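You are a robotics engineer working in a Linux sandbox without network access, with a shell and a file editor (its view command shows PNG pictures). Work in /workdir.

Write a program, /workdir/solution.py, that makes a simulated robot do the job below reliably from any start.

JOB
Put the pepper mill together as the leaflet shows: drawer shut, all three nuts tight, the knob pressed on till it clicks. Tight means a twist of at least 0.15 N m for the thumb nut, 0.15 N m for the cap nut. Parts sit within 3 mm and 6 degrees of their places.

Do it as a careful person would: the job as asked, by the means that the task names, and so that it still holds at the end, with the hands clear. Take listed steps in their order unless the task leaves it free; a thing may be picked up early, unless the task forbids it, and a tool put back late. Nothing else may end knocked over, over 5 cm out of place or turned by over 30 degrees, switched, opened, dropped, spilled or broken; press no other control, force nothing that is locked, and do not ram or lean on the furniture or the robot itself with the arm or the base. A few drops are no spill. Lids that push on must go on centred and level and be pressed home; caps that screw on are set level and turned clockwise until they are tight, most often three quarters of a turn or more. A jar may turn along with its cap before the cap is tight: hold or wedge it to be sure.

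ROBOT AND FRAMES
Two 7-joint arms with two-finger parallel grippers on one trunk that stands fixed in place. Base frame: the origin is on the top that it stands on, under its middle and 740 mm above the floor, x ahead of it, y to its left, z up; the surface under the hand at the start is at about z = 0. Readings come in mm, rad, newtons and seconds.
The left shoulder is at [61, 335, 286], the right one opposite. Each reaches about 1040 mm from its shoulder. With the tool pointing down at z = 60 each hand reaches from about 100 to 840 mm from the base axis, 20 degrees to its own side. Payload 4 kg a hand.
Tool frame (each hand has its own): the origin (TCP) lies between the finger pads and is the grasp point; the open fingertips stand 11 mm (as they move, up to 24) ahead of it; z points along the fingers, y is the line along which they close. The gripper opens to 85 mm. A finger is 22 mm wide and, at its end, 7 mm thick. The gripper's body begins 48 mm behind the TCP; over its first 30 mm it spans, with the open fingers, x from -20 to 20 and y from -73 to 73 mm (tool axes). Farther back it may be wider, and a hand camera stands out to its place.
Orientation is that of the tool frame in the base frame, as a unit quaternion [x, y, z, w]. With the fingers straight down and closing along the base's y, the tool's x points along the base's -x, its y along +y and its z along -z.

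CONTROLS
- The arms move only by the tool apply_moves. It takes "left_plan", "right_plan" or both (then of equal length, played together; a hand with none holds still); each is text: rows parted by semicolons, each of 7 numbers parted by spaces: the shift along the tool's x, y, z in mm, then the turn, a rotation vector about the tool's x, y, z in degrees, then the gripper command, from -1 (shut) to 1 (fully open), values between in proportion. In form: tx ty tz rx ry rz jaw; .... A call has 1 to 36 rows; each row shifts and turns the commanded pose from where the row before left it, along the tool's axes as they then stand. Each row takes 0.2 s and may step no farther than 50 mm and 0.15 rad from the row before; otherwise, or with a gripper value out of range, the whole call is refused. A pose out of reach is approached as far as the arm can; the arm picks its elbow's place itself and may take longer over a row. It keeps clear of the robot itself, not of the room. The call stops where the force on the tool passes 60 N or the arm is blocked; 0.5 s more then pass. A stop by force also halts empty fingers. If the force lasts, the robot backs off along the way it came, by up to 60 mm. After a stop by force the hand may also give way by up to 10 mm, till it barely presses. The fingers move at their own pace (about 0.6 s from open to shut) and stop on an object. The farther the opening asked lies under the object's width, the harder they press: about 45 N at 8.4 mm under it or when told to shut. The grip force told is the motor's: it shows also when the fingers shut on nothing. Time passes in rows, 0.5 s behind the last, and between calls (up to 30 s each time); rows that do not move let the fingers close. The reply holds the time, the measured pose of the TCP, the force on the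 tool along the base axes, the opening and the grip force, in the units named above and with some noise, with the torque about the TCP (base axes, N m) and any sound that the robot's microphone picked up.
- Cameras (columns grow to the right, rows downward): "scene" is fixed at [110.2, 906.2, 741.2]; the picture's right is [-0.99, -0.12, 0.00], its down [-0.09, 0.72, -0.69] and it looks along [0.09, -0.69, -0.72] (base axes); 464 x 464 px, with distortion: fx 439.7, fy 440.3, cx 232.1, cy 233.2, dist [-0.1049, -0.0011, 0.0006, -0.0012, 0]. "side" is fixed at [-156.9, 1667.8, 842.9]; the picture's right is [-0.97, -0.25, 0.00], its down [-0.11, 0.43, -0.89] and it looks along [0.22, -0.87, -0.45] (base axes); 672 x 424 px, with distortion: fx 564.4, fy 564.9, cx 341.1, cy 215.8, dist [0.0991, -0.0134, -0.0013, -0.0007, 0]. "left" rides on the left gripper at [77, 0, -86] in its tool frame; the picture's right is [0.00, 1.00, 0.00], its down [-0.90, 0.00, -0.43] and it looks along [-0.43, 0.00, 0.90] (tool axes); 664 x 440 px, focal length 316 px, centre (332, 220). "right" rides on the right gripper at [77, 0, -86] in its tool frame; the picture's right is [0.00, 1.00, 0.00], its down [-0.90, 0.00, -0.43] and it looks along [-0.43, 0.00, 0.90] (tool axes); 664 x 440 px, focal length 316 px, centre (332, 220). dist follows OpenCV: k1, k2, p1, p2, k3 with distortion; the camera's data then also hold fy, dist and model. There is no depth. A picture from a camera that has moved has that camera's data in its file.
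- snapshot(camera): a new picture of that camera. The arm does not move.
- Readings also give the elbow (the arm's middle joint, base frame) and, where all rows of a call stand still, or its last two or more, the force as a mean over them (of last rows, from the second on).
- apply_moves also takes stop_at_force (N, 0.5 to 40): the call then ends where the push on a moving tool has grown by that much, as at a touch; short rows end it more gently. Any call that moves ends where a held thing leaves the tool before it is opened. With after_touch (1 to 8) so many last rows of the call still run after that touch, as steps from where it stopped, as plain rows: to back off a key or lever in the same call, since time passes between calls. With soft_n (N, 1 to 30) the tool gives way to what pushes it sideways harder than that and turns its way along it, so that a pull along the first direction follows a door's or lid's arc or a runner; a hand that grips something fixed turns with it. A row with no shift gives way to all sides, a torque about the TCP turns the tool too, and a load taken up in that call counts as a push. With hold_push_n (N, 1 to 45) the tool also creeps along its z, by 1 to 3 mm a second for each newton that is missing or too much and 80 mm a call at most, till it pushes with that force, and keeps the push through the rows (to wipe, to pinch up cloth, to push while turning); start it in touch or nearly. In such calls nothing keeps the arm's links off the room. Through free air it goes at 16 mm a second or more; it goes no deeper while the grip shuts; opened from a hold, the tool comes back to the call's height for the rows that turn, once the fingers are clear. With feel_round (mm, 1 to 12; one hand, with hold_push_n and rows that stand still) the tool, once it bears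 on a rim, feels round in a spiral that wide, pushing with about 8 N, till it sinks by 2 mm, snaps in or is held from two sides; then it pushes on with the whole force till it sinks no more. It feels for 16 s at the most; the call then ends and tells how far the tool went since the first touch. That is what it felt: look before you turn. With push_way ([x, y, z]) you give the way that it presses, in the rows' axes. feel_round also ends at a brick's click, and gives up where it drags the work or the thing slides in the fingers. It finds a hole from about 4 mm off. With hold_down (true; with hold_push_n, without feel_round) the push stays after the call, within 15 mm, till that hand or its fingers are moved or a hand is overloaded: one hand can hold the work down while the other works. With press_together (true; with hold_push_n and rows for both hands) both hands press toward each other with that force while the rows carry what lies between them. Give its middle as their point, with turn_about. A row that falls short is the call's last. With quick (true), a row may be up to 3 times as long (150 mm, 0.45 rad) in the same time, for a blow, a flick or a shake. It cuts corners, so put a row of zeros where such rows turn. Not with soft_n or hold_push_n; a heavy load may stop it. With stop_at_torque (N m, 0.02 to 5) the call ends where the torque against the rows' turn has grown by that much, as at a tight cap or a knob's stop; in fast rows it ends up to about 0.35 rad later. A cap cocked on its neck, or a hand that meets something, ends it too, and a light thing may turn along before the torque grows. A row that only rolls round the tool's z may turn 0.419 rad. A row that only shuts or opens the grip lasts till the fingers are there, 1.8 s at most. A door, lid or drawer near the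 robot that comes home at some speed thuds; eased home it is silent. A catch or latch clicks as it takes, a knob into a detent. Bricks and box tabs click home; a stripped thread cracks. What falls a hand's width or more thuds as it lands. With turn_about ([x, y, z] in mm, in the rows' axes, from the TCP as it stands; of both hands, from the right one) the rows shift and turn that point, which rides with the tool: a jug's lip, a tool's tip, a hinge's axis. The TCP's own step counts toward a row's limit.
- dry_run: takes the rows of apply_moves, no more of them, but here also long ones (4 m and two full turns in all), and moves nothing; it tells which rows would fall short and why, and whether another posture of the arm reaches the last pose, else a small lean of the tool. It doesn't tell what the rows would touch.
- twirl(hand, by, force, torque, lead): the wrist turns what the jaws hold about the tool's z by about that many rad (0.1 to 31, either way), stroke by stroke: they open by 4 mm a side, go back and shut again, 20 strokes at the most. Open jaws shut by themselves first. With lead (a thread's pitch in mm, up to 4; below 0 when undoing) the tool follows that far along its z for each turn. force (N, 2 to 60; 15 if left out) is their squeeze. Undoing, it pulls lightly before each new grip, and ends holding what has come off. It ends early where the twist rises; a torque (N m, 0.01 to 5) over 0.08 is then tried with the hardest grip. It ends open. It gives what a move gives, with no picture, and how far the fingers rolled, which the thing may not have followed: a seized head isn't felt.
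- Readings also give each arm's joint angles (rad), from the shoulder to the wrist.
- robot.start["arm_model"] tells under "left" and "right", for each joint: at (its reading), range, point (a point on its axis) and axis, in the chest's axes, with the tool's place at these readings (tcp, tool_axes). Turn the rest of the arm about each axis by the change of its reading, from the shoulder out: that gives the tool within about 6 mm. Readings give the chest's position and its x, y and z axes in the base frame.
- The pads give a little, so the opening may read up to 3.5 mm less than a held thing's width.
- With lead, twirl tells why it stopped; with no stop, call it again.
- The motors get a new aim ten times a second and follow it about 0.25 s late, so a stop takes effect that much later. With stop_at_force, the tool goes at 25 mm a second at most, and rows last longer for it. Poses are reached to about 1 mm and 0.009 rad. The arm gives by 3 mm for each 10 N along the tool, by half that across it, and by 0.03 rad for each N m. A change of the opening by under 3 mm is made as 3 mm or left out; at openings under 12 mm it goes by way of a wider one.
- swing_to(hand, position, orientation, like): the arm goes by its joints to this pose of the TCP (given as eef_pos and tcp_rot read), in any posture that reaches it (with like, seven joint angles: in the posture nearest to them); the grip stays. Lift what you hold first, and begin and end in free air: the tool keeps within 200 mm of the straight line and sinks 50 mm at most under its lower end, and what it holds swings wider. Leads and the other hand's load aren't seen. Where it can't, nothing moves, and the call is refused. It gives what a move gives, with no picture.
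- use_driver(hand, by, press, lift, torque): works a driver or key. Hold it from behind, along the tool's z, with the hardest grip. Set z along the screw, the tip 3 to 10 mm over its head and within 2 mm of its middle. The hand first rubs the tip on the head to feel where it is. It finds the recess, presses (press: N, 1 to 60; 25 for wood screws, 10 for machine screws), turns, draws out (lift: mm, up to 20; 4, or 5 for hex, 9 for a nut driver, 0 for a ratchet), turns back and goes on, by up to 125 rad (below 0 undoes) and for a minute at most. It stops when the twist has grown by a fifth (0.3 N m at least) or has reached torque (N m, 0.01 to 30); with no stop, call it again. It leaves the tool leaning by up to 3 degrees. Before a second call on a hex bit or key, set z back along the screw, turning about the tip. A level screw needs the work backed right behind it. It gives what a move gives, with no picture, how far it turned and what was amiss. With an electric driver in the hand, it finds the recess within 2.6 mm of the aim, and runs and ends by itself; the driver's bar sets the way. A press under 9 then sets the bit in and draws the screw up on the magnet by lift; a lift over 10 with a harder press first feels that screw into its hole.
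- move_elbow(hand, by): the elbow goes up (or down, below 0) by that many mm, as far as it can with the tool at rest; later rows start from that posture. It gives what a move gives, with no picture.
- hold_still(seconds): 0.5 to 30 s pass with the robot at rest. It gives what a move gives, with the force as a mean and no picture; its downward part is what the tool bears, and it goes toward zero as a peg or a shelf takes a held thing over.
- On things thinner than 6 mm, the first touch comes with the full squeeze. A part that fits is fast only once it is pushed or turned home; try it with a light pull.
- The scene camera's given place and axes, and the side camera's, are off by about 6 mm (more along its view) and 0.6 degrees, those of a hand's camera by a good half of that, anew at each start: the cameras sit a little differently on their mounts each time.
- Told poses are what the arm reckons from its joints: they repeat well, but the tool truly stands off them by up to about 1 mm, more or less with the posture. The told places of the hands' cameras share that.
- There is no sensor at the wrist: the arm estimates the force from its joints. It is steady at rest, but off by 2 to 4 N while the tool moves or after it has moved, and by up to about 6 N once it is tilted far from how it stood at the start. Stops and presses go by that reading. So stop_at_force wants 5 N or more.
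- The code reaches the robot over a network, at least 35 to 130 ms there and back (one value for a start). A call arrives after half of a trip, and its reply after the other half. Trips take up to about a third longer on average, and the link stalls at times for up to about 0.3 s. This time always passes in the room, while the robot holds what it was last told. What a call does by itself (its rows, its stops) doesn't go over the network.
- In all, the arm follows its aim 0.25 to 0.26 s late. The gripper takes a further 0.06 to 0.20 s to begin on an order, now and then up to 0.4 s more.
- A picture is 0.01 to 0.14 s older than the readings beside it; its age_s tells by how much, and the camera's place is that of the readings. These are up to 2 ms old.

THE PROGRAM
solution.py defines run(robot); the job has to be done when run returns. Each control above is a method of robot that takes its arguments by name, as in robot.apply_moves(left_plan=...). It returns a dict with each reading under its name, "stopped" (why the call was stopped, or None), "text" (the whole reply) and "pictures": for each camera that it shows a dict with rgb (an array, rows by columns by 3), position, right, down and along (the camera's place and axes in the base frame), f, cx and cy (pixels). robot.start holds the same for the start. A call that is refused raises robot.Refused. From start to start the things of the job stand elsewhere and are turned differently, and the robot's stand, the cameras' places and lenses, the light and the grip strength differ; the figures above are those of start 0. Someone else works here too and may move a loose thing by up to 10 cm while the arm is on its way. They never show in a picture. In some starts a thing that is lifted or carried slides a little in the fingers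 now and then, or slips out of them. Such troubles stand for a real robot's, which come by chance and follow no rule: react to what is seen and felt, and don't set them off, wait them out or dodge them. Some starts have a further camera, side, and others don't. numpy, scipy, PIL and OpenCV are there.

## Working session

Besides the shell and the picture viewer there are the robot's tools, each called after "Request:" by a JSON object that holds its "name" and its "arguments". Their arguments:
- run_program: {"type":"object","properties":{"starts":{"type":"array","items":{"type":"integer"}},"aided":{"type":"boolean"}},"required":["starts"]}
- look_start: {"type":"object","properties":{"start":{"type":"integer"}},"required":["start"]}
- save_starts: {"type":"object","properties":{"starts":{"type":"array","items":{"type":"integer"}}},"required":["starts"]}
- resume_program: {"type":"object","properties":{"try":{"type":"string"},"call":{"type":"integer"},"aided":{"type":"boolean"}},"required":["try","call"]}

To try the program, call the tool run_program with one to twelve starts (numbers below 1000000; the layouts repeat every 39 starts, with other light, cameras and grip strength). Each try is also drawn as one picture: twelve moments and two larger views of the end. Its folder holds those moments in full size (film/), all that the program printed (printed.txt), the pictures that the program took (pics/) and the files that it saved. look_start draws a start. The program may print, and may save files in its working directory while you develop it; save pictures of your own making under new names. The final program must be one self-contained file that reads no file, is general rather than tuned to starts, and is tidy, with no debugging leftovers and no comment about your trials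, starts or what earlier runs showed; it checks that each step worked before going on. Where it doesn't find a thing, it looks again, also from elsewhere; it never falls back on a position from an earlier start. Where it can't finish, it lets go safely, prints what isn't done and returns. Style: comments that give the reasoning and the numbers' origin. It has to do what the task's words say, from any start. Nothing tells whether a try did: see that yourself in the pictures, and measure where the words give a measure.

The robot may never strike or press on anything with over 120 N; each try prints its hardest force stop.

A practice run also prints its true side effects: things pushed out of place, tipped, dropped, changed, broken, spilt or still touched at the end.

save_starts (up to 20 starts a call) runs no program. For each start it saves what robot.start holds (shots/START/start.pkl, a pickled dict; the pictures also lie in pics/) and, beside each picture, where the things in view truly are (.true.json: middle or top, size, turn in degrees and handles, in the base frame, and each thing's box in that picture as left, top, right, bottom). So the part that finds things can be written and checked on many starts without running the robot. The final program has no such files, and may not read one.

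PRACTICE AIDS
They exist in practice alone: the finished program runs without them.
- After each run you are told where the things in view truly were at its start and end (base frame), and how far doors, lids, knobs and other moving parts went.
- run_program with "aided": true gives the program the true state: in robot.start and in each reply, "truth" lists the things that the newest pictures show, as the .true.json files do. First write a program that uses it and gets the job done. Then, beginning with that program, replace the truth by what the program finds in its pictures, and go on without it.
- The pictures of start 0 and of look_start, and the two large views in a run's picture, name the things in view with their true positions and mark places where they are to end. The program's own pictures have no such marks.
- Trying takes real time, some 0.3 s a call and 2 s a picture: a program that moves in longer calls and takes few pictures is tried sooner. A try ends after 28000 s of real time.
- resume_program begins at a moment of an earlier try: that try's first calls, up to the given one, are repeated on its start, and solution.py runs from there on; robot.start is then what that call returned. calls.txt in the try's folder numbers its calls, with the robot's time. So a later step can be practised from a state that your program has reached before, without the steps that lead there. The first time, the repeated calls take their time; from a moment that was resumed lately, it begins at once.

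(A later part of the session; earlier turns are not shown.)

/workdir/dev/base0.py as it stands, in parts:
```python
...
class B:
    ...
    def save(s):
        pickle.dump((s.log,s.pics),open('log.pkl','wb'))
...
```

View /workdir/runs/021_start183/film.png

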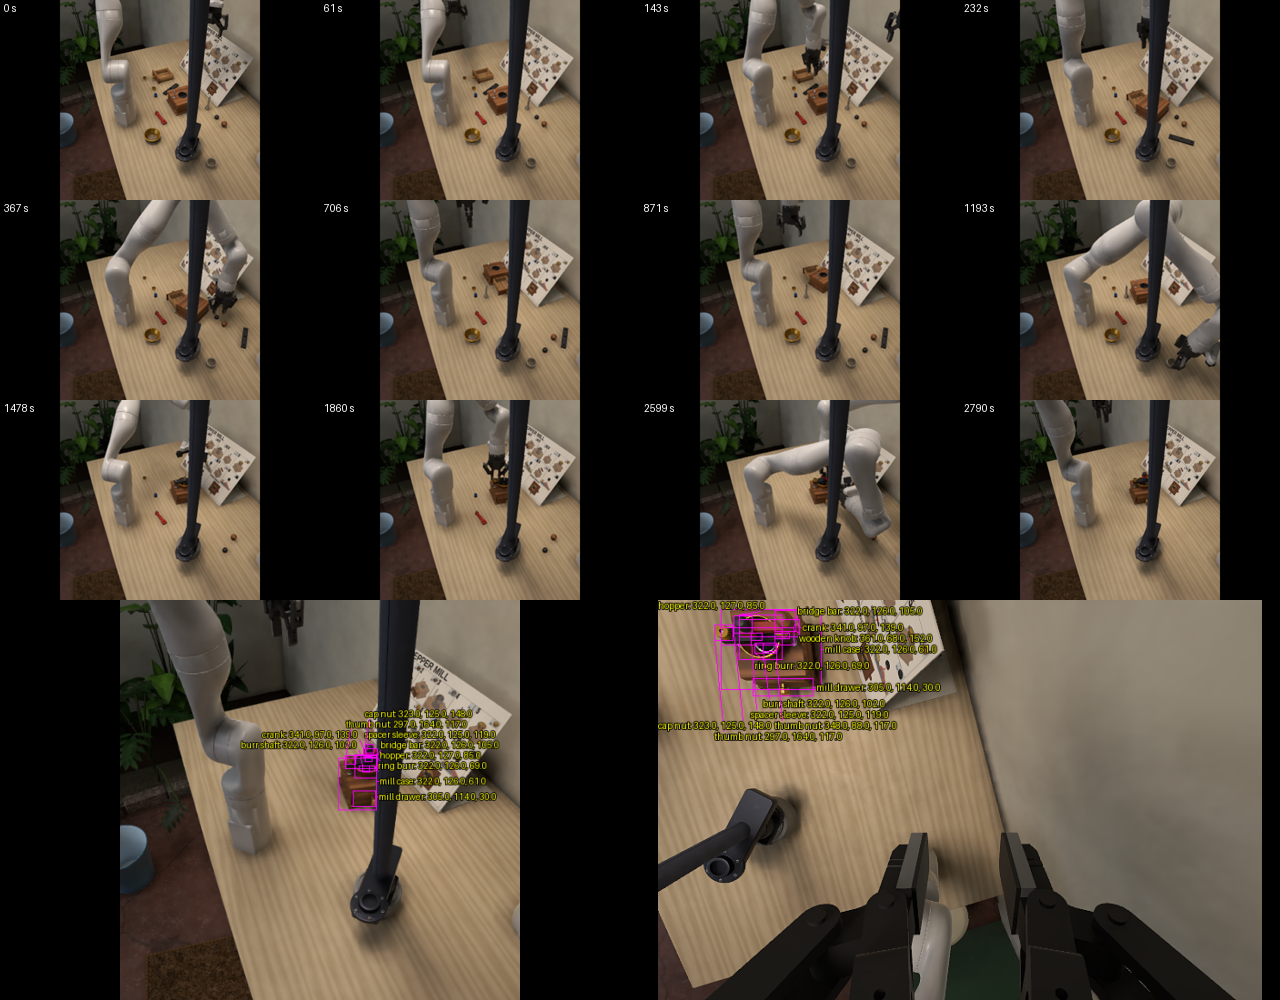

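View /workdir/runs/021_start157/film.png

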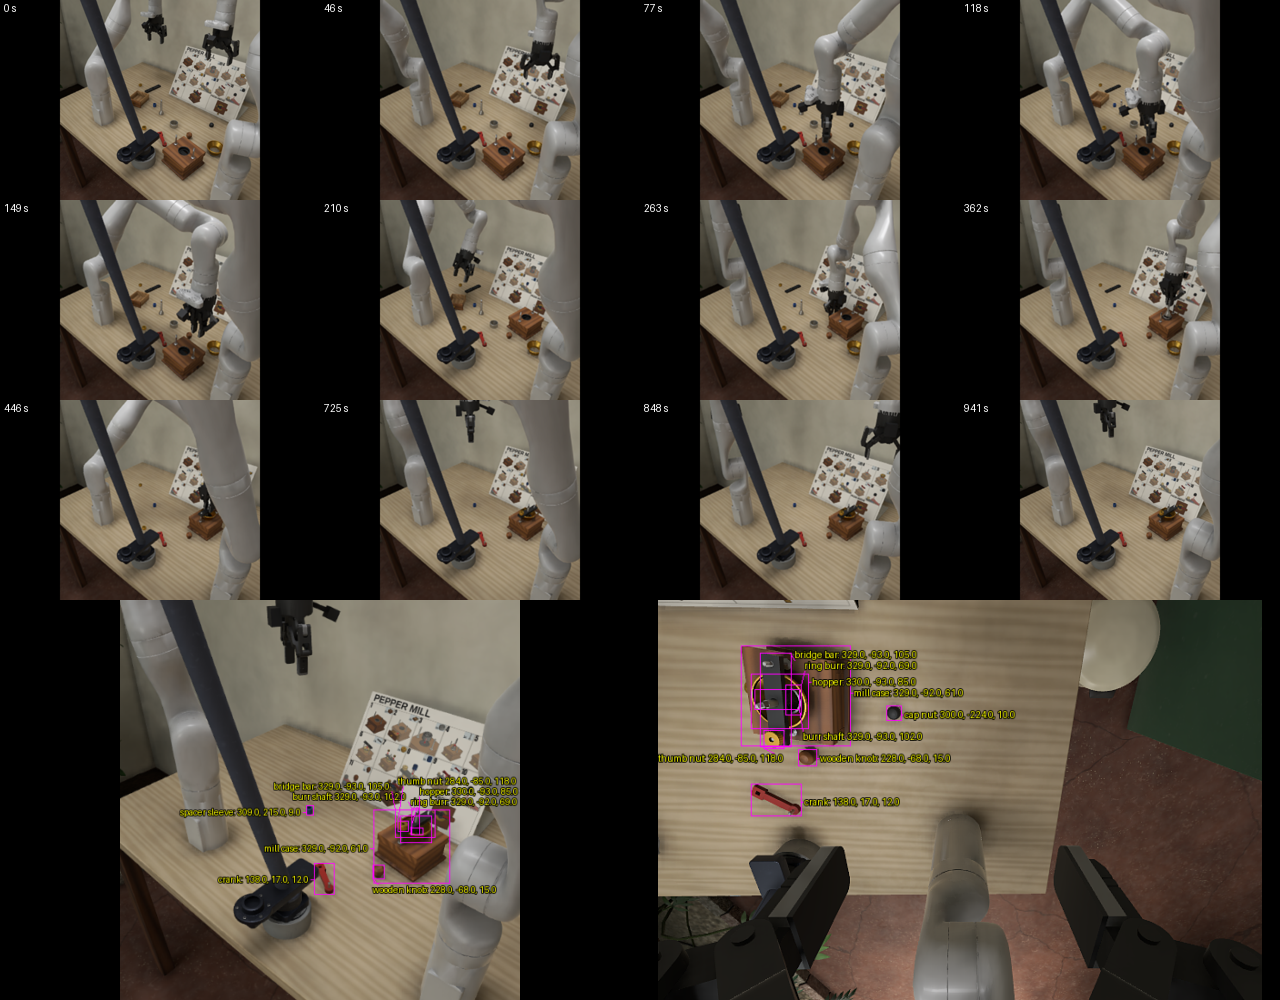

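```bash
cd /workdir && head -c 9000 runs/021_start183/calls.txt; echo; tail -n 120 runs/021_start157/calls.txt | cut -c1-200; cat dev/logwrap.py; cat dev/t6.py; cat dev/t8.py
```

```text
1 2.6 s apply_moves
2 4.7 s apply_moves
3 12.5 s swing_to
4 13.3 s apply_moves
5 13.3 s snapshot
6 20.6 s swing_to
7 21.3 s apply_moves
8 21.4 s snapshot
9 29.6 s swing_to
10 31.6 s swing_to
11 32.4 s apply_moves
12 32.4 s snapshot
13 36.5 s swing_to
14 37.2 s apply_moves
15 37.3 s snapshot
16 41.8 s swing_to
17 44.0 s swing_to
18 44.7 s apply_moves
19 44.8 s snapshot
20 48.4 s swing_to
21 49.1 s apply_moves
22 49.2 s snapshot
23 53.0 s swing_to
24 55.6 s swing_to
25 56.3 s apply_moves
26 56.4 s snapshot
27 60.7 s swing_to
28 64.1 s swing_to
29 67.4 s swing_to
30 68.2 s apply_moves
31 68.2 s snapshot
32 72.0 s swing_to
33 72.8 s apply_moves
34 72.8 s snapshot
35 80.3 s swing_to
36 81.0 s apply_moves
37 81.0 s snapshot
38 86.3 s swing_to
39 87.1 s apply_moves
40 87.1 s snapshot
41 92.5 s swing_to
42 93.3 s apply_moves
43 93.3 s snapshot
44 98.6 s swing_to
45 99.3 s apply_moves
46 99.4 s snapshot
47 102.8 s swing_to
48 105.3 s swing_to
49 112.8 s swing_to
50 113.5 s apply_moves
51 113.5 s snapshot
52 118.9 s swing_to
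53 119.6 s apply_moves
54 119.7 s snapshot
55 124.9 s swing_to
56 125.6 s apply_moves
57 125.7 s snapshot
58 131.0 s swing_to
59 131.7 s apply_moves
60 131.8 s snapshot
61 135.1 s apply_moves
62 138.8 s swing_to
63 143.2 s swing_to
64 144.0 s apply_moves
65 144.0 s snapshot
66 147.5 s apply_moves
67 148.3 s apply_moves
68 148.3 s snapshot
69 150.4 s apply_moves
70 152.8 s apply_moves
71 153.7 s apply_moves
72 154.6 s apply_moves
73 158.3 s swing_to
74 160.9 s swing_to
75 164.3 s swing_to
76 165.0 s apply_moves
77 165.1 s snapshot
78 166.5 s apply_moves
79 169.0 s apply_moves
80 169.9 s apply_moves
81 170.8 s apply_moves
82 171.6 s apply_moves
83 171.6 s snapshot
84 174.7 s apply_moves
85 177.9 s swing_to
86 180.9 s swing_to
87 183.9 s swing_to
88 184.7 s apply_moves
89 184.7 s snapshot
90 187.2 s apply_moves
91 187.9 s apply_moves
92 187.9 s snapshot
93 190.2 s apply_moves
94 192.6 s apply_moves
95 193.7 s apply_moves
96 194.9 s apply_moves
97 198.1 s swing_to
98 200.1 s swing_to
99 200.8 s apply_moves
100 200.9 s snapshot
101 204.2 s swing_to
102 205.9 s swing_to
103 207.5 s apply_moves
104 208.2 s apply_moves
105 208.3 s snapshot
106 209.3 s apply_moves
107 210.4 s apply_moves
108 212.5 s apply_moves
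109 215.5 s apply_moves
110 217.6 s apply_moves
111 218.6 s apply_moves
112 219.7 s apply_moves
113 220.7 s swing_to
114 221.8 s apply_moves
115 222.7 s apply_moves
116 222.7 s snapshot
117 231.7 s swing_to
118 232.9 s apply_moves
119 233.6 s apply_moves
120 233.6 s snapshot
121 236.3 s swing_to
122 237.1 s apply_moves
123 237.1 s snapshot
124 241.7 s swing_to
125 245.3 s swing_to
126 246.4 s apply_moves
127 247.2 s apply_moves
128 247.2 s snapshot
129 250.1 s swing_to
130 250.9 s apply_moves
131 250.9 s snapshot
132 254.0 s swing_to
133 256.4 s swing_to
134 257.2 s apply_moves
135 257.2 s snapshot
136 260.5 s swing_to
137 262.6 s swing_to
138 263.8 s apply_moves
139 264.5 s apply_moves
140 264.6 s snapshot
141 269.7 s swing_to
142 270.4 s apply_moves
143 270.5 s snapshot
144 273.8 s swing_to
145 275.5 s swing_to
146 276.3 s apply_moves
147 276.3 s snapshot
148 279.6 s swing_to
149 280.3 s apply_moves
150 280.4 s snapshot
151 289.2 s swing_to
152 293.2 s swing_to
153 294.0 s apply_moves
154 294.0 s snapshot
155 298.4 s swing_to
156 299.1 s apply_moves
157 299.2 s snapshot
158 305.2 s swing_to
159 305.9 s apply_moves
160 306.0 s snapshot
161 308.1 s swing_to
162 311.1 s swing_to
163 311.9 s apply_moves
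164 311.9 s snapshot
165 321.0 s apply_moves
166 323.6 s swing_to
167 326.1 s swing_to
168 330.0 s swing_to
169 333.9 s swing_to
170 334.6 s apply_moves
171 334.7 s snapshot
172 336.9 s apply_moves
173 337.7 s apply_moves
174 337.7 s snapshot
175 339.2 s apply_moves
176 341.5 s apply_moves
177 342.7 s apply_moves
178 343.8 s apply_moves
179 348.8 s swing_to
180 349.5 s apply_moves
181 349.5 s snapshot
182 350.9 s apply_moves
183 353.4 s apply_moves
184 354.6 s apply_moves
185 355.5 s apply_moves
186 356.2 s apply_moves
187 356.3 s snapshot
188 361.2 s swing_to
189 362.0 s apply_moves
190 362.0 s snapshot
191 365.0 s apply_moves
192 365.8 s apply_moves
193 365.8 s snapshot
194 367.4 s apply_moves
195 369.8 s apply_moves
196 370.9 s apply_moves
197 371.9 s apply_moves
198 374.3 s swing_to
199 375.7 s swing_to
200 376.4 s apply_moves
201 376.5 s snapshot
202 377.9 s apply_moves
203 380.0 s apply_moves
204 381.4 s apply_moves
205 382.3 s apply_moves
206 383.1 s apply_moves
207 383.1 s snapshot
208 386.8 s apply_moves
209 388.4 s swing_to
210 389.1 s apply_moves
211 389.2 s snapshot
212 392.1 s apply_moves
213 392.9 s apply_moves
214 392.9 s snapshot
215 394.2 s apply_moves
216 396.5 s apply_moves
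217 397.7 s apply_moves
218 398.6 s apply_moves
219 400.6 s swing_to
220 401.3 s apply_moves
221 401.4 s snapshot
222 402.7 s apply_moves
223 405.1 s apply_moves
224 406.6 s apply_moves
225 407.6 s apply_moves
226 408.3 s apply_moves
227 408.4 s snapshot
228 411.4 s apply_moves
229 414.4 s swing_to
230 416.1 s swing_to
231 416.8 s apply_moves
232 416.8 s snapshot
233 420.4 s apply_moves
234 421.1 s apply_moves
235 421.2 s snapshot
236 423.9 s apply_moves
237 426.3 s apply_moves
238 427.2 s apply_moves
239 428.1 s apply_moves
240 435.5 s swing_to
241 436.3 s apply_moves
242 436.3 s snapshot
243 441.2 s swing_to
244 441.9 s apply_moves
245 442.0 s snapshot
246 444.2 s apply_moves
247 446.6 s apply_moves
248 447.5 s apply_moves
249 448.5 s apply_moves
250 449.2 s apply_moves
251 449.3 s snapshot
252 452.1 s apply_moves
253 455.1 s swing_to
254 455.8 s apply_moves
255 455.9 s snapshot
256 458.4 s apply_moves
257 459.1 s apply_moves
258 459.2 s snapshot
259 461.0 s apply_moves
260 463.3 s apply_moves
261 464.3 s apply_moves
262 465.2 s apply_moves
263 467.8 s swing_to
264 468.5 s apply_moves
265 468.5 s snapshot
266 469.9 s apply_moves
267 472.3 s apply_moves
268 473.2 s apply_moves
269 474.2 s apply_moves
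270 474.9 s apply_moves
271 475.0 s snapshot
272 478.0 s apply_moves
273 479.4 s swing_to
274 483.0 s swing_to
275 486.1 s swing_to
276 486.9 s apply_moves
277 486.9 s snapshot
278 489.9 s apply_moves
279 490.6 s apply_moves
280 490.7 s snapshot
281 492.3 s apply_moves
282 494.6 s apply_moves
283 495.8 s apply_moves
284 496.7 s apply_moves
285 497.8 s swing_to
286 498.6 s apply_moves
287 498.6 s snapshot
288 500.2 s apply_moves
289 502.6 s apply_moves
290 503.7 s apply_moves
291 504.7 s apply_moves
292 505.4 s apply_moves
293 505.4 s snapshot
294 507.6 s apply_moves
295 510.7 s swing_to
296 515.3 s swing_to
297 516.1 s apply_moves
298 516.1 s snapshot
299 518.4 s apply_moves
300 519.1 s apply_moves
301 519.2 s snapshot
302 520.9 s apply_moves
303 523.2 s apply_moves
304 524.4 s apply_moves
305 525.4 s apply_moves
306 527.4 s swing_to
307 528.1 s apply_moves
308 528.2 s snapshot
309 530.2 s swing_to
310 532.5 s swing_to
311 534.0 s swing_to
312 535.5 s apply_moves
313 536.3 s apply_moves
314 536.3 s snapshot
315 537.3 s apply_moves
316 538.4 s apply_moves
317 540.6 s apply_moves
318 543.5 s apply_moves
319 545.6 s apply_moves
320 546.6 s apply_moves
321 547.8 s apply_moves
322 548.6 s swing_to
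323 549.7 s apply_moves
324 550.5 s apply_moves
325 550.5 s snapshot
326 556.4 s swing_to
327 557.4 s apply_moves
328 557.4 s snapshot
329 562.0 s swing_to
330 564.8 s swing_to
331 565.5 s apply_moves
332 565.6 s snapshot
333 569.1 s swing_to
334 571.9 s swing_to
335 572.9 s apply_moves
336 573.6 s apply_moves
337 573.7 s snapshot
338 576.8 s swing_to
339 577.5 s apply_moves
340 577.6 s snapshot
341 579.5 s swing_to
342 580.2 s apply_moves
343 580.3 s snapshot
344 583.7 s swing_to
345 584.4 s apply_moves
346 584.5 s snapshot
347 592.6 s swing_to
348 596.0 s swing_to
349 596.8 s apply_moves
350 596.8 s snapshot
351 599.3 s apply_moves
352 600.1 s apply_moves
353 600.1 s snapshot
354 602.0 s apply_moves
355 604.4 s apply_moves
356 605.5 s apply_moves
357 606.4 s apply_moves
358 608.5 s swing_to
359 610.4 s swing_to
360 611.1 s apply_moves
361 611.1 s snapshot
362 616.9 s apply_moves
363 619.2 s apply_moves
364 621.2 s apply_moves
365 622.2 s apply_moves
366 622.9 s apply_moves
367 623.0 s snapshot
368 625.4 s apply_moves
369 629.2 s swing_to
370 632.4 s swing_to
371 635.7 s swing_to
372 636.4 s apply_moves
373 636.5 s snapshot
374 638.8 s apply_moves
375 639.5 s apply_moves
376 639.6 s snapshot
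377 641.1 s apply_moves
378 643.4 s apply_moves
379 644.6 s apply_moves
380 645.5 s apply_moves
381 647.7 s swing_to
382 651.0 s swing_to
383 651.7 s apply_moves
384 651.7 s snapshot
385 654.7 s swing_to
386 656.4 s swing_to
387 658.0 s apply_moves
388 658.7 s apply_moves
389 658.8 s snapshot
390 659.7 s apply_moves
391 660.8 s apply_moves
392 663.0 s apply_moves
393 665.9 s apply_moves
394 668.0 s apply_moves
395 669.0 s apply_moves
396 670.2 s apply_moves
397 671.0 s swing_to
398 672.2 s apply_moves
399 672.9 s apply_moves
400 673.0 s snapshot
401 682.3 s swing_to
402 683.1 s apply_moves
403 683.1 s snapshot
404 690.6 s swing_to
405 696.0 s swing_to
406 696.8
377 728.0 s apply_moves
378 728.1 s snapshot
379 731.9 s swing_to
380 734.4 s swing_to
381 735.1 s apply_moves
382 735.2 s snapshot
383 739.3 s swing_to
384 742.1 s swing_to
385 744.8 s swing_to
386 745.5 s apply_moves
387 745.6 s snapshot
388 748.8 s swing_to
389 749.6 s apply_moves
390 749.6 s snapshot
391 752.8 s swing_to
392 755.2 s swing_to
393 756.0 s apply_moves
394 756.1 s snapshot
395 759.4 s swing_to
396 762.3 s swing_to
397 763.1 s apply_moves
398 763.1 s snapshot
399 765.7 s swing_to
400 766.5 s apply_moves
401 766.5 s snapshot
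402 770.3 s swing_to
403 773.2 s swing_to
404 773.9 s apply_moves
405 774.0 s snapshot
406 778.5 s swing_to
407 781.0 s swing_to
408 781.7 s apply_moves
409 781.8 s snapshot
410 785.5 s swing_to
411 788.2 s swing_to
412 790.6 s swing_to
413 793.2 s swing_to
414 795.8 s swing_to
415 796.6 s apply_moves
416 796.6 s snapshot
417 800.9 s swing_to
418 803.3 s swing_to
419 804.1 s apply_moves
420 804.1 s snapshot
421 807.4 s swing_to
422 808.2 s apply_moves
423 808.2 s snapshot
424 812.2 s swing_to
425 814.4 s swing_to
426 815.2 s apply_moves
427 815.3 s snapshot
428 817.6 s swing_to
429 818.4 s apply_moves
430 818.5 s snapshot
431 823.0 s swing_to
432 823.8 s apply_moves
433 823.8 s snapshot
434 829.1 s swing_to
435 833.0 s swing_to
436 836.4 s swing_to
437 837.2 s apply_moves
438 837.2 s snapshot
439 841.4 s swing_to
440 843.8 s swing_to
441 844.6 s apply_moves
442 844.6 s snapshot
443 848.1 s swing_to
444 851.8 s swing_to
445 855.3 s swing_to
446 856.0 s apply_moves
447 856.1 s snapshot
448 860.1 s swing_to
449 862.6 s swing_to
450 863.4 s apply_moves
451 863.5 s snapshot
452 868.1 s swing_to
453 871.0 s swing_to
454 871.8 s apply_moves
455 871.9 s snapshot
456 876.0 s swing_to
457 876.8 s apply_moves
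458 876.9 s snapshot
459 878.9 s swing_to
460 879.7 s apply_moves
461 879.8 s snapshot
462 882.9 s swing_to
463 883.7 s apply_moves
464 883.8 s snapshot
465 886.5 s swing_to
466 889.2 s swing_to
467 890.0 s apply_moves
468 890.1 s snapshot
469 893.5 s swing_to
470 896.9 s swing_to
471 897.7 s apply_moves
472 897.7 s snapshot
473 902.1 s swing_to
474 904.6 s swing_to
475 905.4 s apply_moves
476 905.5 s snapshot
477 908.7 s swing_to
478 911.4 s swing_to
479 912.4 s apply_moves
480 912.4 s snapshot
481 916.0 s swing_to
482 918.2 s swing_to
483 919.0 s apply_moves
484 919.0 s snapshot
485 922.3 s swing_to
486 925.0 s swing_to
487 925.8 s apply_moves
488 925.9 s snapshot
489 929.6 s swing_to
490 931.8 s swing_to
491 932.5 s apply_moves
492 932.6 s snapshot
493 936.3 s swing_to
494 937.1 s apply_moves
495 937.2 s snapshot
496 941.2 s swing_to

import warnings;warnings.filterwarnings('ignore','Gimbal')
import pickle, time, os, traceback
class LogRobot:
    def __init__(s, robot):
        s.r=robot; s.start=dict(robot.start); s.Refused=robot.Refused; s.n=0; s.f=open('log.txt','w',buffering=1); s.pics=[]; s.room=None
        if 'arm_model' not in s.start: s.start['arm_model']=pickle.load(open('/workdir/shots/0/start.pkl','rb'))['arm_model']
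        s.st=s.start; s.truth=s.start.get('truth'); s.t0=time.time(); os.makedirs('v',exist_ok=True)
    def note(s,*a): s.f.write('   # '+' '.join(str(np.round(x,2).tolist()) if isinstance(x,(np.ndarray,float,np.floating)) else str(x) for x in a)+'\n')
    def __getattr__(s,name):
        def f(**k):
            try: r=getattr(s.r,name)(**k)
            except s.Refused as e: s.note('REFUSED',name,np.array(k.get('position',0)).round(),e); raise
            s.n+=1
            if r.get('truth'): s.truth=r['truth']
            if name=='snapshot':
                h=k['camera'];P=dict(r['pictures'][h]);P.update(hand=h,truth=r.get('truth'),opening=s.st.get(h+'_width'),n=s.n,state={a:b for a,b in s.st.items() if a not in('pictures','text','truth','arm_model')})
                if s.room:
                    P['mounts']={a:b.copy() for a,b in s.room.mounts.items()};P['leaflet']=s.room.leaflet
                    P['parts']={p.name:(p.pose,p.found,p.seat) for p in s.room.parts.values()};P['stack']=[f.name for f in traceback.extract_stack()[:-2] if f.name in globals()][2:];P['target']=target();P['loads']={x.name:(x.load.name,x.held) for x in s.room.hands if x.load}
                pickle.dump(P,open('v/%04d.pkl'%s.n,'wb'));s.f.write('%d snap %s\n'%(s.n,h));return r
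            s.st=r;h=k.get('hand') or ('left' if 'left_plan' in k else 'right')
            ex=[l for l in r['text'].split('\n') if not l.startswith(('time_s','left_','right_','chest','left joints','right joints','hardest','stops so'))]
            o={a:(round(b,2) if isinstance(b,float) else b) for a,b in k.items() if a not in('hand','left_plan','right_plan','position','orientation','like')}
            R=Rotation.from_quat(r[h+'_tcp_rot']).as_matrix();q=r[h+'_joint angles']
            s.f.write('%d %.0fs %s %s %s%s yaw%.1f tilt%.1f F%s Tz%.2f w%.1f q3=%.2f q7=%.2f %s\n'%(s.n,r['time_s'],name[:5],h[0],o or '',r[h+'_eef_pos'],np.degrees(np.arctan2(R[1,0],R[0,0])),np.degrees(np.arccos(min(1,-R[2,2]))),r[h+'_ft_force'],r[h+'_wrist_torque'][2],r[h+'_width'],q[2],q[6],' | '.join(ex) and '!! '+' | '.join(ex)))
            return r
        return f
LOG=[None]
def note(*a):
    if LOG[0]: LOG[0].note(*a)
def six(T): return np.r_[T[:3,3],np.degrees(Rotation.from_matrix(T[:3,:3]).as_euler('xyz'))]
def true_pose(t,part): return standing(*t['centre'][:2],t['yaw'],t['foot_top_z'][0])@shift(*-part.shape.middle[:2])
NM={'case':'mill case','drawer':'mill drawer','shaft':'burr shaft','bridge':'bridge bar','spacer':'spacer sleeve','knob':'wooden knob'}
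def truth_of(part,near=None):
    c=[t for t in LOG[0].truth or [] if t['name']==NM.get(part.name,part.name.rstrip(' 12'))]
    near=part.pose if near is None else near
    return min(c,key=lambda t:0 if near is None else norm(np.array(t['centre'])-carry(near,part.shape.middle))) if c else None
def off_truth(part,T):
    t=truth_of(part,T)
    return (np.round(carry(T,part.shape.middle)-t['centre'],1),t['tilt']) if t else (np.zeros(3),None)
def target():
    import sys;f=sys._getframe()
    while f:
        for k in('part','nut'):
            if isinstance(f.f_locals.get(k),Part): return f.f_locals[k].name
        f=f.f_back
_Room,_run,_print,_attempt=Room,run,print,attempt
def Room(r): r.room=_Room(r);return r.room
NP=[0]
def print(*a):
    note('PRINT',*a);NP[0]+=1
    if NP[0]<4 or 'Not done' in str(a[0]): _print(*a)
def attempt(room,step,*a,**k): note('=====',step.__name__,*[getattr(x,'name',x) for x in a]);return _attempt(room,step,*a,**k)
def main(L): _run(L)
def run(robot):
    LOG[0]=L=LogRobot(robot)
    try: main(L)
    except Exception: L.note(traceback.format_exc());print(traceback.format_exc()[-300:])
    L.note('real',time.time()-L.t0,'cpu',time.process_time())
# logging only: the truth is written beside what the program saw, and never used
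SH=[]
_fit=fit
def fit(*a,**k):
    r=_fit(*a,**k);SH.append(round(r[1],2));return r
_sl,_sc,_sd,_sf,_fm,_sp,_se,_sec=sight_loose,sight_case,sight_load,sight_fitted,fit_mount,spot,settle,settle_case
def tyaw(p):
    t=truth_of(p);return round(wrap(yaw_of(p.pose)-t['yaw'],p.symmetry)) if t and p.symmetry else 0
def spot(room,view):
    was={p:(p.found,p.pose) for p in room.parts.values()};r=_sp(room,view);new=[]
    for p in r:
        if not was[p][0] or norm((was[p][1]-p.pose)[:3,3])>8:
            d,tilt=off_truth(p,p.pose);new.append(p.name+('*' if was[p][0] else ''))
            if norm(d)>20 or tilt is None and LOG[0].truth or abs(tyaw(p))>15 and p.name!='case': note('BAD spot',p.name,d,tilt,tyaw(p))
    if new: note('spot',*new)
    return r
def settle(room,p):
    SH.clear()
    try: _se(room,p)
    finally: note('SETTLE',p.name,max(SH+[0]),'lean',round(lean(p.pose)),*off_truth(p,p.pose))
def settle_case(room):
    SH.clear()
    try: _sec(room)
    finally: note('front' if abs(tyaw(room.case))<10 else 'BAD front',SH,tyaw(room.case))
def fit_mount(sh,T,views,r):
    T,s=_fm(sh,T,views,r);note('calib',six(inv(MOUNT)@views[0].mounts[views[0].hand]),six(T),np.array(s));return T,s
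def sight_loose(room,view,part):
    try: return _sl(room,view,part)
    finally: note('loose',part.name,SH[-1:],*off_truth(part,part.pose))
def sight_case(room,view,*a):
    SH.clear();T=room.case.pose
    try: _sc(room,view,*a)
    finally: s=room.parts['shaft'].seat;note('case',SH[:3],'moved',six(inv(T)@room.case.pose)[[0,1,5]],off_truth(room.case,room.case.pose)[0],'' if s is None else s[:2,3])
def sight_load(hand,view):
    SH.clear();H=hand.held;ok=_sd(hand,view);d,tilt=off_truth(hand.load,view.tool@H)
    note('load',hand.load.name,ok,SH[0],max(SH[1:]),six(hand.held)[:3]-six(H)[:3],six(inv(H)@hand.held)[3:],'before',d,tilt,'after',off_truth(hand.load,view.tool@hand.held)[0])
    return ok
def sight_fitted(room,view,part,*a):
    SH.clear();r=_sf(room,view,part,*a);d,tilt=off_truth(part,part.pose)
    note('fitted',part.name,max(SH),None if r is None else six(inv(part.seat)@r),'true off',-d,tilt)
    return r
class Cap(BaseException): pass
_call=Hand.call
CAP=3400
def call(self,control,**k):
    if self.room.readings['time_s']-self.room.robot.start['time_s']>CAP: raise Cap()
    return _call(self,control,**k)
Hand.call=call
def main(L):
    try: _run(L)
    except Cap: _print('time cap');note('PRINT time cap')
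_scr=sight_crank
def sight_crank(room,view):
    SH.clear();_scr(room,view);c=room.parts['crank'];note('crank',max(SH),yaw_of(c.seat),tyaw(c),(truth_of(c) or {}).get('tilt'))
_st=sight_tip
def sight_tip(room,view,near):
    r=_st(room,view,near);note('tip',r,'off',r-near);return r
_tb=twist_borne
def twist_borne(hand):
    r=_tb(hand);note('twist',r);return r
def slide_drawer(room): raise Cap()
```

```bash
cd /workdir && ls runs/021_start183/pics | head -80 | tr '\n' ' '; echo; grep -n snapshot runs/021_start183/calls.txt | head -50 | awk '{print NR": "$0}' | tr '\n' ';'; cat src/60_find.py
```

```text
000_left.json 000_left.png 000_right.json 000_right.png 000_scene.json 000_scene.png 000_side.json 000_side.png 006_left.json 006_left.png 010_right.json 010_right.png 015_left.json 015_left.png 019_left.json 019_left.png 024_right.json 024_right.png 028_right.json 028_right.png 033_left.json 033_left.png 040_left.json 040_left.png 044_left.json 044_left.png 048_left.json 048_left.png 052_left.json 052_left.png 056_left.json 056_left.png 060_left.json 060_left.png 067_right.json 067_right.png 071_right.json 071_right.png 075_right.json 075_right.png 078_right.json 078_right.png 085_left.json 085_left.png 088_left.json 088_left.png 099_left.json 099_left.png 1001_left.json 1001_left.png 1007_left.json 1007_left.png 1015_left.json 1015_left.png 1024_left.json 1024_left.png 1035_left.json 1035_left.png 1048_right.json 1048_right.png 1051_right.json 1051_right.png 1059_right.json 1059_right.png 1062_right.json 1062_right.png 1069_right.json 1069_right.png 106_left.json 106_left.png 1073_right.json 1073_right.png 1087_right.json 1087_right.png 1090_right.json 1090_right.png 1098_right.json 1098_right.png 1101_right.json 1101_right.png 
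1: 5:5 13.3 s snapshot;2: 8:8 21.4 s snapshot;3: 12:12 32.4 s snapshot;4: 15:15 37.3 s snapshot;5: 19:19 44.8 s snapshot;6: 22:22 49.2 s snapshot;7: 26:26 56.4 s snapshot;8: 31:31 68.2 s snapshot;9: 34:34 72.8 s snapshot;10: 37:37 81.0 s snapshot;11: 40:40 87.1 s snapshot;12: 43:43 93.3 s snapshot;13: 46:46 99.4 s snapshot;14: 51:51 113.5 s snapshot;15: 54:54 119.7 s snapshot;16: 57:57 125.7 s snapshot;17: 60:60 131.8 s snapshot;18: 65:65 144.0 s snapshot;19: 68:68 148.3 s snapshot;20: 77:77 165.1 s snapshot;21: 83:83 171.6 s snapshot;22: 89:89 184.7 s snapshot;23: 92:92 187.9 s snapshot;24: 100:100 200.9 s snapshot;25: 105:105 208.3 s snapshot;26: 116:116 222.7 s snapshot;27: 120:120 233.6 s snapshot;28: 123:123 237.1 s snapshot;29: 128:128 247.2 s snapshot;30: 131:131 250.9 s snapshot;31: 135:135 257.2 s snapshot;32: 140:140 264.6 s snapshot;33: 143:143 270.5 s snapshot;34: 147:147 276.3 s snapshot;35: 150:150 280.4 s snapshot;36: 154:154 294.0 s snapshot;37: 157:157 299.2 s snapshot;38: 160:160 306.0 s snapshot;39: 164:164 311.9 s snapshot;40: 171:171 334.7 s snapshot;41: 174:174 337.7 s snapshot;42: 181:181 349.5 s snapshot;43: 187:187 356.3 s snapshot;44: 190:190 362.0 s snapshot;45: 193:193 365.8 s snapshot;46: 201:201 376.5 s snapshot;47: 207:207 383.1 s snapshot;48: 211:211 389.2 s snapshot;49: 214:214 392.9 s snapshot;50: 221:221 401.4 s snapshot;

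# ----------------------------------------------------------------------------
# Looking for things, and keeping track of them
# ----------------------------------------------------------------------------

# Places to look from: mm from the shoulder, height, and tilt of the tool.
LOOKOUTS = [(330, 420, 25), (480, 330, 15), (330, 300, 0), (600, 260, 15)]


def first_look(room):
    """Finds the leaflet, and with it the wall. Till then each arm keeps to the bearing on which it already lies."""
    bearings, views = [], []
    for hand in room.hands:
        out = (hand.tool[:3, 3] - hand.arm.shoulder)[:2]
        bearings.append(heading(out))
        hand.line(pose(hand.outward(heading(out), min(norm(out), 330), 440)[:3, 3], hand.aim[:3, :3]))
    for inward in (0, 25):
        for hand, bearing in zip(room.hands, bearings):
            hand.travel(hand.posture(hand.outward(bearing - inward * np.sign(hand.arm.shoulder[1]), 330, 450, 40)))
            views.append(hand.look())
            room.tables[hand.name] = table_tone(views[-1])
        room.leaflet = find_leaflet(room, views)
        if room.leaflet is not None:
            for view in views:
                spot(room, view)
            return
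    raise Trouble("the leaflet is not to be seen")


def sightlines(room, camera, points):
    """How well a camera sees each point of the table, from 0 to 1."""
    eye, local = camera[:3, 3], carry(inv(camera), points)
    pixels, far = project(local), norm(local)
    # Rows from 270 on hold the fingers. At 700 mm a nut is down to 10 pixels.
    seen = (local[:, 2] > 50) & ((pixels > 25) & (pixels < (FRAME[0] - 25, 270))).all(1) & (eye[2] > 0.55 * far)
    way = points[seen, None] + (eye - points[seen])[:, None] * np.linspace(0.03, 0.7, 10)[:, None]
    gaps = [room.from_furniture(way)] + [from_part(way, p) for p in room.resting() if p.shape.high[0] > 30]
    seen[seen] = np.min(gaps, 0).min(1) > 8
    return seen * np.clip((700 - far) / 300, 0, 1)


def search(room):
    """Looks from one place after another, always where most is still unseen, till every part is found."""
    missing = [p for p in room.parts.values() if not p.found]
    if not missing:
        return
    grid = carry(room.leaflet, block(np.arange(-640, 180, 30), np.arange(-690, 691, 30), [12]))
    anywhere = 1 / (1 + off_centre(room, grid) ** 8)
    # What was moved or dropped most likely lies near where it was.
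    likely = {p: anywhere / 50 + (0 if p.pose is None else 1 / (1 + (norm(grid[:, :2] - p.pose[:2, 3]) / 120) ** 4))
              for p in missing}
    lookouts = []
    for hand in room.hands:
        tools = [hand.outward(bearing, *place) for bearing in range(-140, 141, 20) for place in LOOKOUTS]
        lookouts += [(hand, T, q) for T, q, gap in zip(tools, *hand.rate(tools, gripper_balls(85))) if gap > 15]
    unseen = np.ones(len(grid))
    for looks in range(min(36, len(lookouts))):
        wanted = unseen * sum(likely[p] / likely[p].sum() for p in missing)
        sights = [sightlines(room, T @ MOUNT, grid) for _, T, _ in lookouts]
        k = np.argmax([s @ wanted / (5 + hand.effort(q)) for s, (hand, _, q) in zip(sights, lookouts)])
        hand, T, _ = lookouts.pop(k)
        for part in missing:  # what isn't soon found standing may have been knocked over
            part.unsure |= looks >= (16 if part.pose is None else 3)
            if looks == 24:  # as it is nowhere else, the close looks may have been wrong
                part.absences, unseen = [], np.ones(len(grid))
        with suppress(Trouble):
            hand.go(T)
            hand.fingers(85)
            spot(room, hand.look())
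            unseen *= 1 - 0.85 * sights[k]
        missing = [p for p in missing if not p.found]
        if not missing:
            return
    raise Stuck("not found: " + ", ".join(p.name for p in missing))


def looking_from(eye, yaw, tilt):
    """The tool's pose for a camera at that place, which looks down or so many degrees toward the heading yaw."""
    tool = tool_down((0, 0, 0), yaw, tilt + 13)  # the middle of the free picture lies 13 degrees off the fingers' line
    return pose(eye - (tool @ MOUNT)[:3, 3]) @ tool


def look_aslant(room, part, bearings):
    """A close picture of a part from whichever of these bearings a hand gets to soonest."""
    point, options = carry(part.pose, part.shape.bulk), []
    for bearing, slope, facing in itertools.product(bearings, (42, 55), (-1, 1)):
        way = carry(turn(Z, bearing) @ turn(Y, -slope), X)
        eye = point + way * (170 + part.shape.radius)
        line = np.linspace(point + 10 * way, eye, 12)
        if min(room.from_furniture(line).min(), *(from_part(line, p).min() for p in room.resting([part]))) > 8:
            options.append(looking_from(eye, bearing + 90 + 90 * facing, facing * (90 - slope)))
    costs = []
    for hand in room.hands:
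        Q, gaps = hand.rate(options, gripper_balls(85))
        costs.append(np.where(gaps > 8, hand.effort(Q) + np.maximum(40 - gaps, 0) / 4 + room.whim(len(Q)), np.inf))
    if not np.isfinite(costs).any():
        raise Trouble(f"no place from which to look at the {part.name}")
    h, k = np.unravel_index(np.argmin(costs), np.shape(costs))
    room.hands[h].go(options[k])
    room.hands[h].fingers(85)
    return room.hands[h].look()


def settle_case(room):
    """The posts tell the case's sides from its ends, and the dark opening for the drawer its front from its back."""
    case = room.case
    for _ in range(3):
        view = look_aslant(room, case, yaw_of(case.pose) + np.add.outer([90, 270], [-28, -12, 12, 28]).ravel())
        others = screens(room, view, case)
        # The camera isn't calibrated yet, so the case may seem to stand some 4 mm high or low.
        share, T = best(fit(case.shape, case.pose @ turn(Z, angle), [view], (8, 8, 4, 0, 0, 4), (16, 10, 6, 3, 2),
                            others)[::-1] for angle in range(0, 360, 90))
        if share < 0.45:
            case.found = False
            raise Trouble("the case is not where it was")
        posts = [fit(case.shape, T @ turn(Z, angle), [view], (1, 1, 1, 0, 0, 0), (4, 2), others,
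                     lambda points: points[:, 2] > 72)[1] for angle in (0, 90)]
        T = T @ turn(Z, 90 * np.argmax(posts))
        _, y, z = carry(inv(T), view.camera[:3, 3])
        T = T @ turn(Z, 180 * (y > 0))
        rows = [[view.light_at(carry(T, block(xs, [-55], [level]))) for xs in (range(-30, 31, 5), (-50, -48, 48, 50))]
                for level in range(30, 43, 2)]
        dark = min(middle / rim for middle, rim in rows) < 0.75  # the opening has about half the light
        room.set_pose(case, on_table(case, T if dark else T @ turn(Z, 180)))
        if heading((abs(y) - 55, z - 25)) < 73:  # seen more steeply, it hides under the overhanging top
            return
    raise Trouble("the case's front is not to be told from its back")


def settle(room, part):
    """Tells how a fallen part lies, by trying every way on pictures from two sides."""
    views = [look_aslant(room, part, np.arange(0, 360, 30))]
    with suppress(Trouble):
        first = heading((views[0].camera - part.pose)[:3, 3])
        views.append(look_aslant(room, part, first + np.arange(70, 291, 20)))
    place, others, tried = carry(part.pose, part.shape.bulk)[:2], screens(room, views[0], part), []
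    for rest in part.rests:
        lying = on_table(part, turn(rest.axis, rest.tipped) @ pose(-part.shape.bulk))
        turns = bool(part.symmetry or rest.tipped % 180)
        for yaw in range(0, 360, 15 if part.shape.radius > 40 else 30):
            # Where turning changes nothing, the tries go round the place instead.
            start = standing(*place, yaw) @ shift(0 if turns else 4) @ lying
            tried.append(fit(part.shape, start, views, (6, 6, 0.1, 0, 0, 12 * turns), (12, 7, 4, 2), others)[::-1])
    share, part.pose = best(tried)
    if share < 0.45:
        part.note_absent()
        raise Trouble(f"how the {part.name} lies is not to be made out")


def locate(room):
    """Makes sure that it is known where and how every part stands."""
    search(room)
    for part in room.parts.values():
        if part.unsure and part is not room.case:
            settle(room, part)
        elif part.unsure and not room.fitted():
            settle_case(room)
        part.unsure = False


def screens(room, view, part):
    """The shapes that may stand between a camera and a part."""
    near = [(p.shape, p.pose) for p in room.resting([part]) if norm(p.pose[:2, 3] - part.pose[:2, 3]) < 170]
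    return near + [(h.load.shape, view.tool @ h.held) for h in room.hands if h.name == view.hand and h.load]


def sight_loose(room, view, part):
    """Takes a part's place on the table anew, and that of any neighbour that was moved; how well its edges fit."""
    spot(room, view)
    # Half behind the fingers, or as steel in the hand's shadow, it can be told by its edges alone.
    turns, others = part.symmetry or 20 < lean(part.pose) < 175, screens(room, view, part)
    T, share = fit(part.shape, part.pose, [view], (6, 6, 0, 0, 0, 6 * bool(turns)), (9, 5, 3, 2), others)
    if share < 0.42:
        part.note_absent()
        raise Trouble(f"the {part.name} is not where it was")
    room.set_pose(part, T)
    # On their heads these two have much the same outline, but then their hole shows, with a third of the light.
    if part.name in ("cap nut", "knob") and lean(T) < 20:
        T, _ = fit(part.shape, on_table(part, T @ turn(Y, 180)), [view], (6, 6, 0, 0, 0, 0), (7, 4, 2), others)
        circle = np.array([carry(turn(Z, angle), X) for angle in range(0, 360, 30)])
        if view.light_at(carry(T, 1.3 * circle)) < 0.55 * view.light_at(carry(T, 5.5 * circle)):
            room.set_pose(part, T)
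    return share


def sight_case(room, view, moves=()):
    """Takes the case's place anew, as it slides at a light push, and that of the shaft's top, which has play.

    moves: larger ones, in its own frame, that the work on it may have brought about.
    """
    case, shaft, before, tried = room.case, room.parts["shaft"], room.case.pose, []
    for move in (np.eye(4), *moves):
        room.set_pose(case, before @ move)
        # Reaching far, the fit may take the foot's edge for the top's, so a short reach is tried as well.
        tried.append(best(fit(case.shape, case.pose, [view], (5, 5, 0, 0, 0, 3), (*far, 5, 3, 2),
                              screens(room, view, case))[::-1] for far in ((14, 8), ())))
        if tried[-1][0] > 0.75:
            break
    share, T = best(tried) if best(tried)[0] > tried[0][0] + 0.1 else tried[0]  # parallel edges fit in part anywhere
    case.found, case.seen_from = share > 0.55, 0.0
    room.set_pose(case, T if case.found else before)
    if not case.found:
        spot(room, view)
        raise Trouble("the case is not where it was")
    if shaft.seat is not None and room.parts["crank"].seat is None:
        T, share = fit(shaft.shape, shaft.pose, [view], (0.3, 0.3, 0, 0, 0, 0), (3, 2), screens(room, view, shaft),
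                       only=lambda points: points[:, 2] > SQUARE_TOP - SHAFT_FOOT + 2)
        if share > 0.6:
            room.set_seat(shaft, inv(case.pose) @ T)


def sight_load(hand, view):
    """Measures how a part sits in the fingers; whether that is as it was taken, within a little."""
    part, tool, pivot = hand.load, view.tool, shift(z=tip_ahead(hand.opening) - 6)

    def fits(moves, freedom, reaches):
        starts = [tool @ shift(x, 0, z) @ pivot @ turn(Y, angle) @ inv(pivot) @ hand.held for x, z, angle in moves]
        return best(fit(part.shape, start, [view], freedom, reaches, axes=tool[:3, :3])[::-1] for start in starts)

    # The pads centre it and keep it square to them: it can only slide and turn in their plane.
    # The drawer may sag from its knob; up to 7 degrees are made up for by tilting the hand.
    sags = range(8) if part.name == "drawer" else [0]
    share, T = fits([(0, 0, sag) for sag in sags], (2, 0.5, 0.2, 0.3, 0.3, 0.5), (5, 3, 2))
    angles = sorted(range(-18, 19, 3), key=abs) if part.shape.radius > 45 else (0, -12, 12)
    moves = [(x, z, angle) for x, z in ((0, 0), (0, 4), (-4, 2), (4, 2)) for angle in angles]
    most, loose = fits(moves[:1 if share > 0.75 else None], (4, 0.5, 4, 0.3, 10, 0.5), (6, 3, 2))
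    gripped = carry(inv(hand.held), pivot[:3, 3])
    moved = norm(carry(loose, gripped) - carry(T, gripped)) > 3 or lean(inv(T) @ loose) > (4.5 if part.ledges else 2.5)
    # The mill's edges behind the part can feign a slide, and would do so each time: after a miss it takes more.
    slid = moved and most > share + min(0.15 + 0.04 * hand.room.misses, 0.27)
    # To the slanting camera a slide along the fingers looks like one across; a small part is taken to within 0.9 mm.
    shifted = abs((inv(tool) @ T - hand.held)[0, 3]) > (1.2 if part.ledges else 4)
    hand.held = inv(tool) @ (loose if slid or most > share + 0.27 else T)
    return most > 0.5 and not (slid or shifted)


def sight_fitted(room, view, part, freedom, seats=None):
    """A fitted part's pose in the case's frame as the picture shows it, sought from these seats; or None."""
    def stands_out(points):  # the rest of it is sunk among the other parts, whose edges would mislead
        return points[:, 1] < -50 if part.name == "drawer" else points[:, 2] > part.tips - 2

    starts = [room.case.pose @ seat for seat in seats or [part.seat]]
    share, T = best(fit(part.shape, start, [view], freedom, (6, 4, 3, 2), screens(room, view, part), stands_out,
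                        start[:3, :3])[::-1] for start in starts)
    return inv(room.case.pose) @ T if share > 0.5 else None


def look_down(room, hand, place):
    """A picture from straight above a place on the case, in which a wrong height makes no error sideways."""
    eye, bearing = carry(room.case.pose, place) + 165 * Z, heading(room.case.pose[:3, 3] - hand.arm.shoulder)
    tools = [looking_from(eye, bearing + roll, 0) for roll in sorted(range(-135, 181, 45), key=abs)]
    hand.go(tools[np.argmax(hand.rate(tools, gripper_balls(60))[1] > 8)])
    hand.fingers(60)
    view = hand.look()
    sight_case(room, view)
    return view


def check_fitted(room, hand, view, part, freedom, seats=None):
    """As sight_fitted, but a part that doesn't show is looked for from two more places, and then counts as lost."""
    seen, here, opening = sight_fitted(room, view, part, freedom, seats), hand.aim, hand.asked
    for aside in (-60, 45):
        if seen is None:
            view = look_down(room, hand, (part.seat[0, 3], part.seat[1, 3] + aside, SHAFT_TOP + 20))
            seen = sight_fitted(room, view, part, freedom, seats)
            hand.go(here)
            hand.fingers(opening)
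    if seen is None:
        part.seat, part.found, part.unsure, part.done, part.wound = None, False, True, False, 0.0
        room.case.unsure = True
        raise Trouble(f"the {part.name} does not sit as it should")
    return seen


def crank_at(yaw):
    """The crank's pose on the case for a heading. Its weight leans the shaft that way by half the play."""
    return turn(Z, yaw) @ shift(1.3, 0, SQUARE_FOOT)


def sight_crank(room, view):
    """Takes the crank's heading on the case anew. Till the cap nut is tight, its end hangs by up to 12 degrees."""
    crank = room.parts["crank"]
    others, droops = screens(room, view, crank), (2,) if room.parts["cap nut"].done else (2, 7, 11.5)
    for angles in ((0, -5, 5), range(10, 351, 10)):
        starts = [crank_at(yaw_of(crank.seat) + angle) @ turn(Y, droop) for angle in angles for droop in droops]
        share, T = best(fit(crank.shape, room.case.pose @ start, [view], (1.5, 1.5, 1, 0.1, 0.1, 6), (12, 7, 4, 2),
                            others)[::-1] for start in starts)
        if share > 0.55:
            return room.set_seat(crank, crank_at(yaw_of(inv(room.case.pose) @ T)))
    raise Trouble("the crank does not show")


def sight_tip(room, view, near):
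    """Where the pin or the shaft's end is, within 6 mm of a place on the case: it is a grey spot in the red crank."""
    offsets = np.arange(-14, 14.1, 0.2)
    cells = block(offsets, offsets, [0]).reshape(len(offsets), -1, 3)
    red = sample(tones(view), view.pixels(carry(room.case.pose, near + cells)))[..., 0]
    greyer = ndimage.gaussian_filter(red, 18) - ndimage.gaussian_filter(red, 10)
    within = norm(cells) < 6
    return near + cells[within][greyer[within].argmax()]


def calibrate_on(room, hand, part):
    """Finds how a camera sits on its hand, if that gets all round the part: seen so, it must stay in one place."""
    x, y, _ = carry(part.pose, part.shape.middle)
    bearing, views = heading((x, y) - hand.arm.shoulder[:2]), []
    tools = [tool_down((x, y, z), bearing + roll) for roll, z in ((-135, 170), (-45, 220), (45, 170), (135, 220))]
    Q, gaps = hand.rate(tools, gripper_balls(85))
    if gaps.min() < 10:
        return False
    for tool in tools if hand.effort(Q[0]) < hand.effort(Q[-1]) else tools[::-1]:
        hand.go(tool)
        hand.fingers(85)
        views.append(hand.look())
    if part is not room.case:  # so far it has only been seen from afar
        spot(room, views[-1])
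    T, shares = fit_mount(part.shape, part.pose, views, (16, 10, 6, 4, 3, 2, 2))
    if len(shares) < 4 or min(shares) < 0.6:
        room.mounts[hand.name], part.found = MOUNT.copy(), False
        raise Trouble(f"the {part.name} did not show in one place from all sides")
    room.set_pose(part, T)
    part.seen_from = 0.0
    return True


def calibrate(room):
    """The case serves best. While a hand can't get round it, a flat part stands in, unless that has failed."""
    for hand in sorted(room.hands, key=lambda h: h.parked):
        hand.calibrated = hand.calibrated or calibrate_on(room, hand, room.case)
        for name in ("bridge", "crank")[room.misses:]:
            if hand.calibrated or calibrate_on(room, hand, room.parts[name]):
                break
```

```bash
cd /workdir && cat > dev/pure.py <<'EOF'
# contact sheet of a pure run's snapshots by call number:  pure.py 021 183 n n n
import sys,glob,re,os
from PIL import Image,ImageDraw
run,st,*ns=sys.argv[1:]
d=f'/workdir/runs/{run}_start{st}'
snaps=[int(l.split()[0]) for l in open(d+'/calls.txt') if 'snapshot' in l]
pics=sorted([p for p in glob.glob(d+'/pics/*.png') if not os.path.basename(p).startswith('000_')],key=lambda p:int(os.path.basename(p).split('_')[0]))
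assert len(pics)==len(snaps),(len(pics),len(snaps))
m=dict(zip(snaps,pics))
ims=[]
for n in ns:
    im=Image.open(m[int(n)]).convert('RGB');ImageDraw.Draw(im).text((4,4),n+' '+os.path.basename(m[int(n)]),fill=(255,255,0));ims.append(im)
W=2;H=(len(ims)+1)//2
o=Image.new('RGB',(664*W,440*H))
for i,im in enumerate(ims): o.paste(im,(664*(i%W),440*(i//W)))
o.save('/workdir/pics/pure.png')
EOF
python3 dev/pure.py 021 183 34 60 100 105 116 120 131 143
```

```text
(no output)
```

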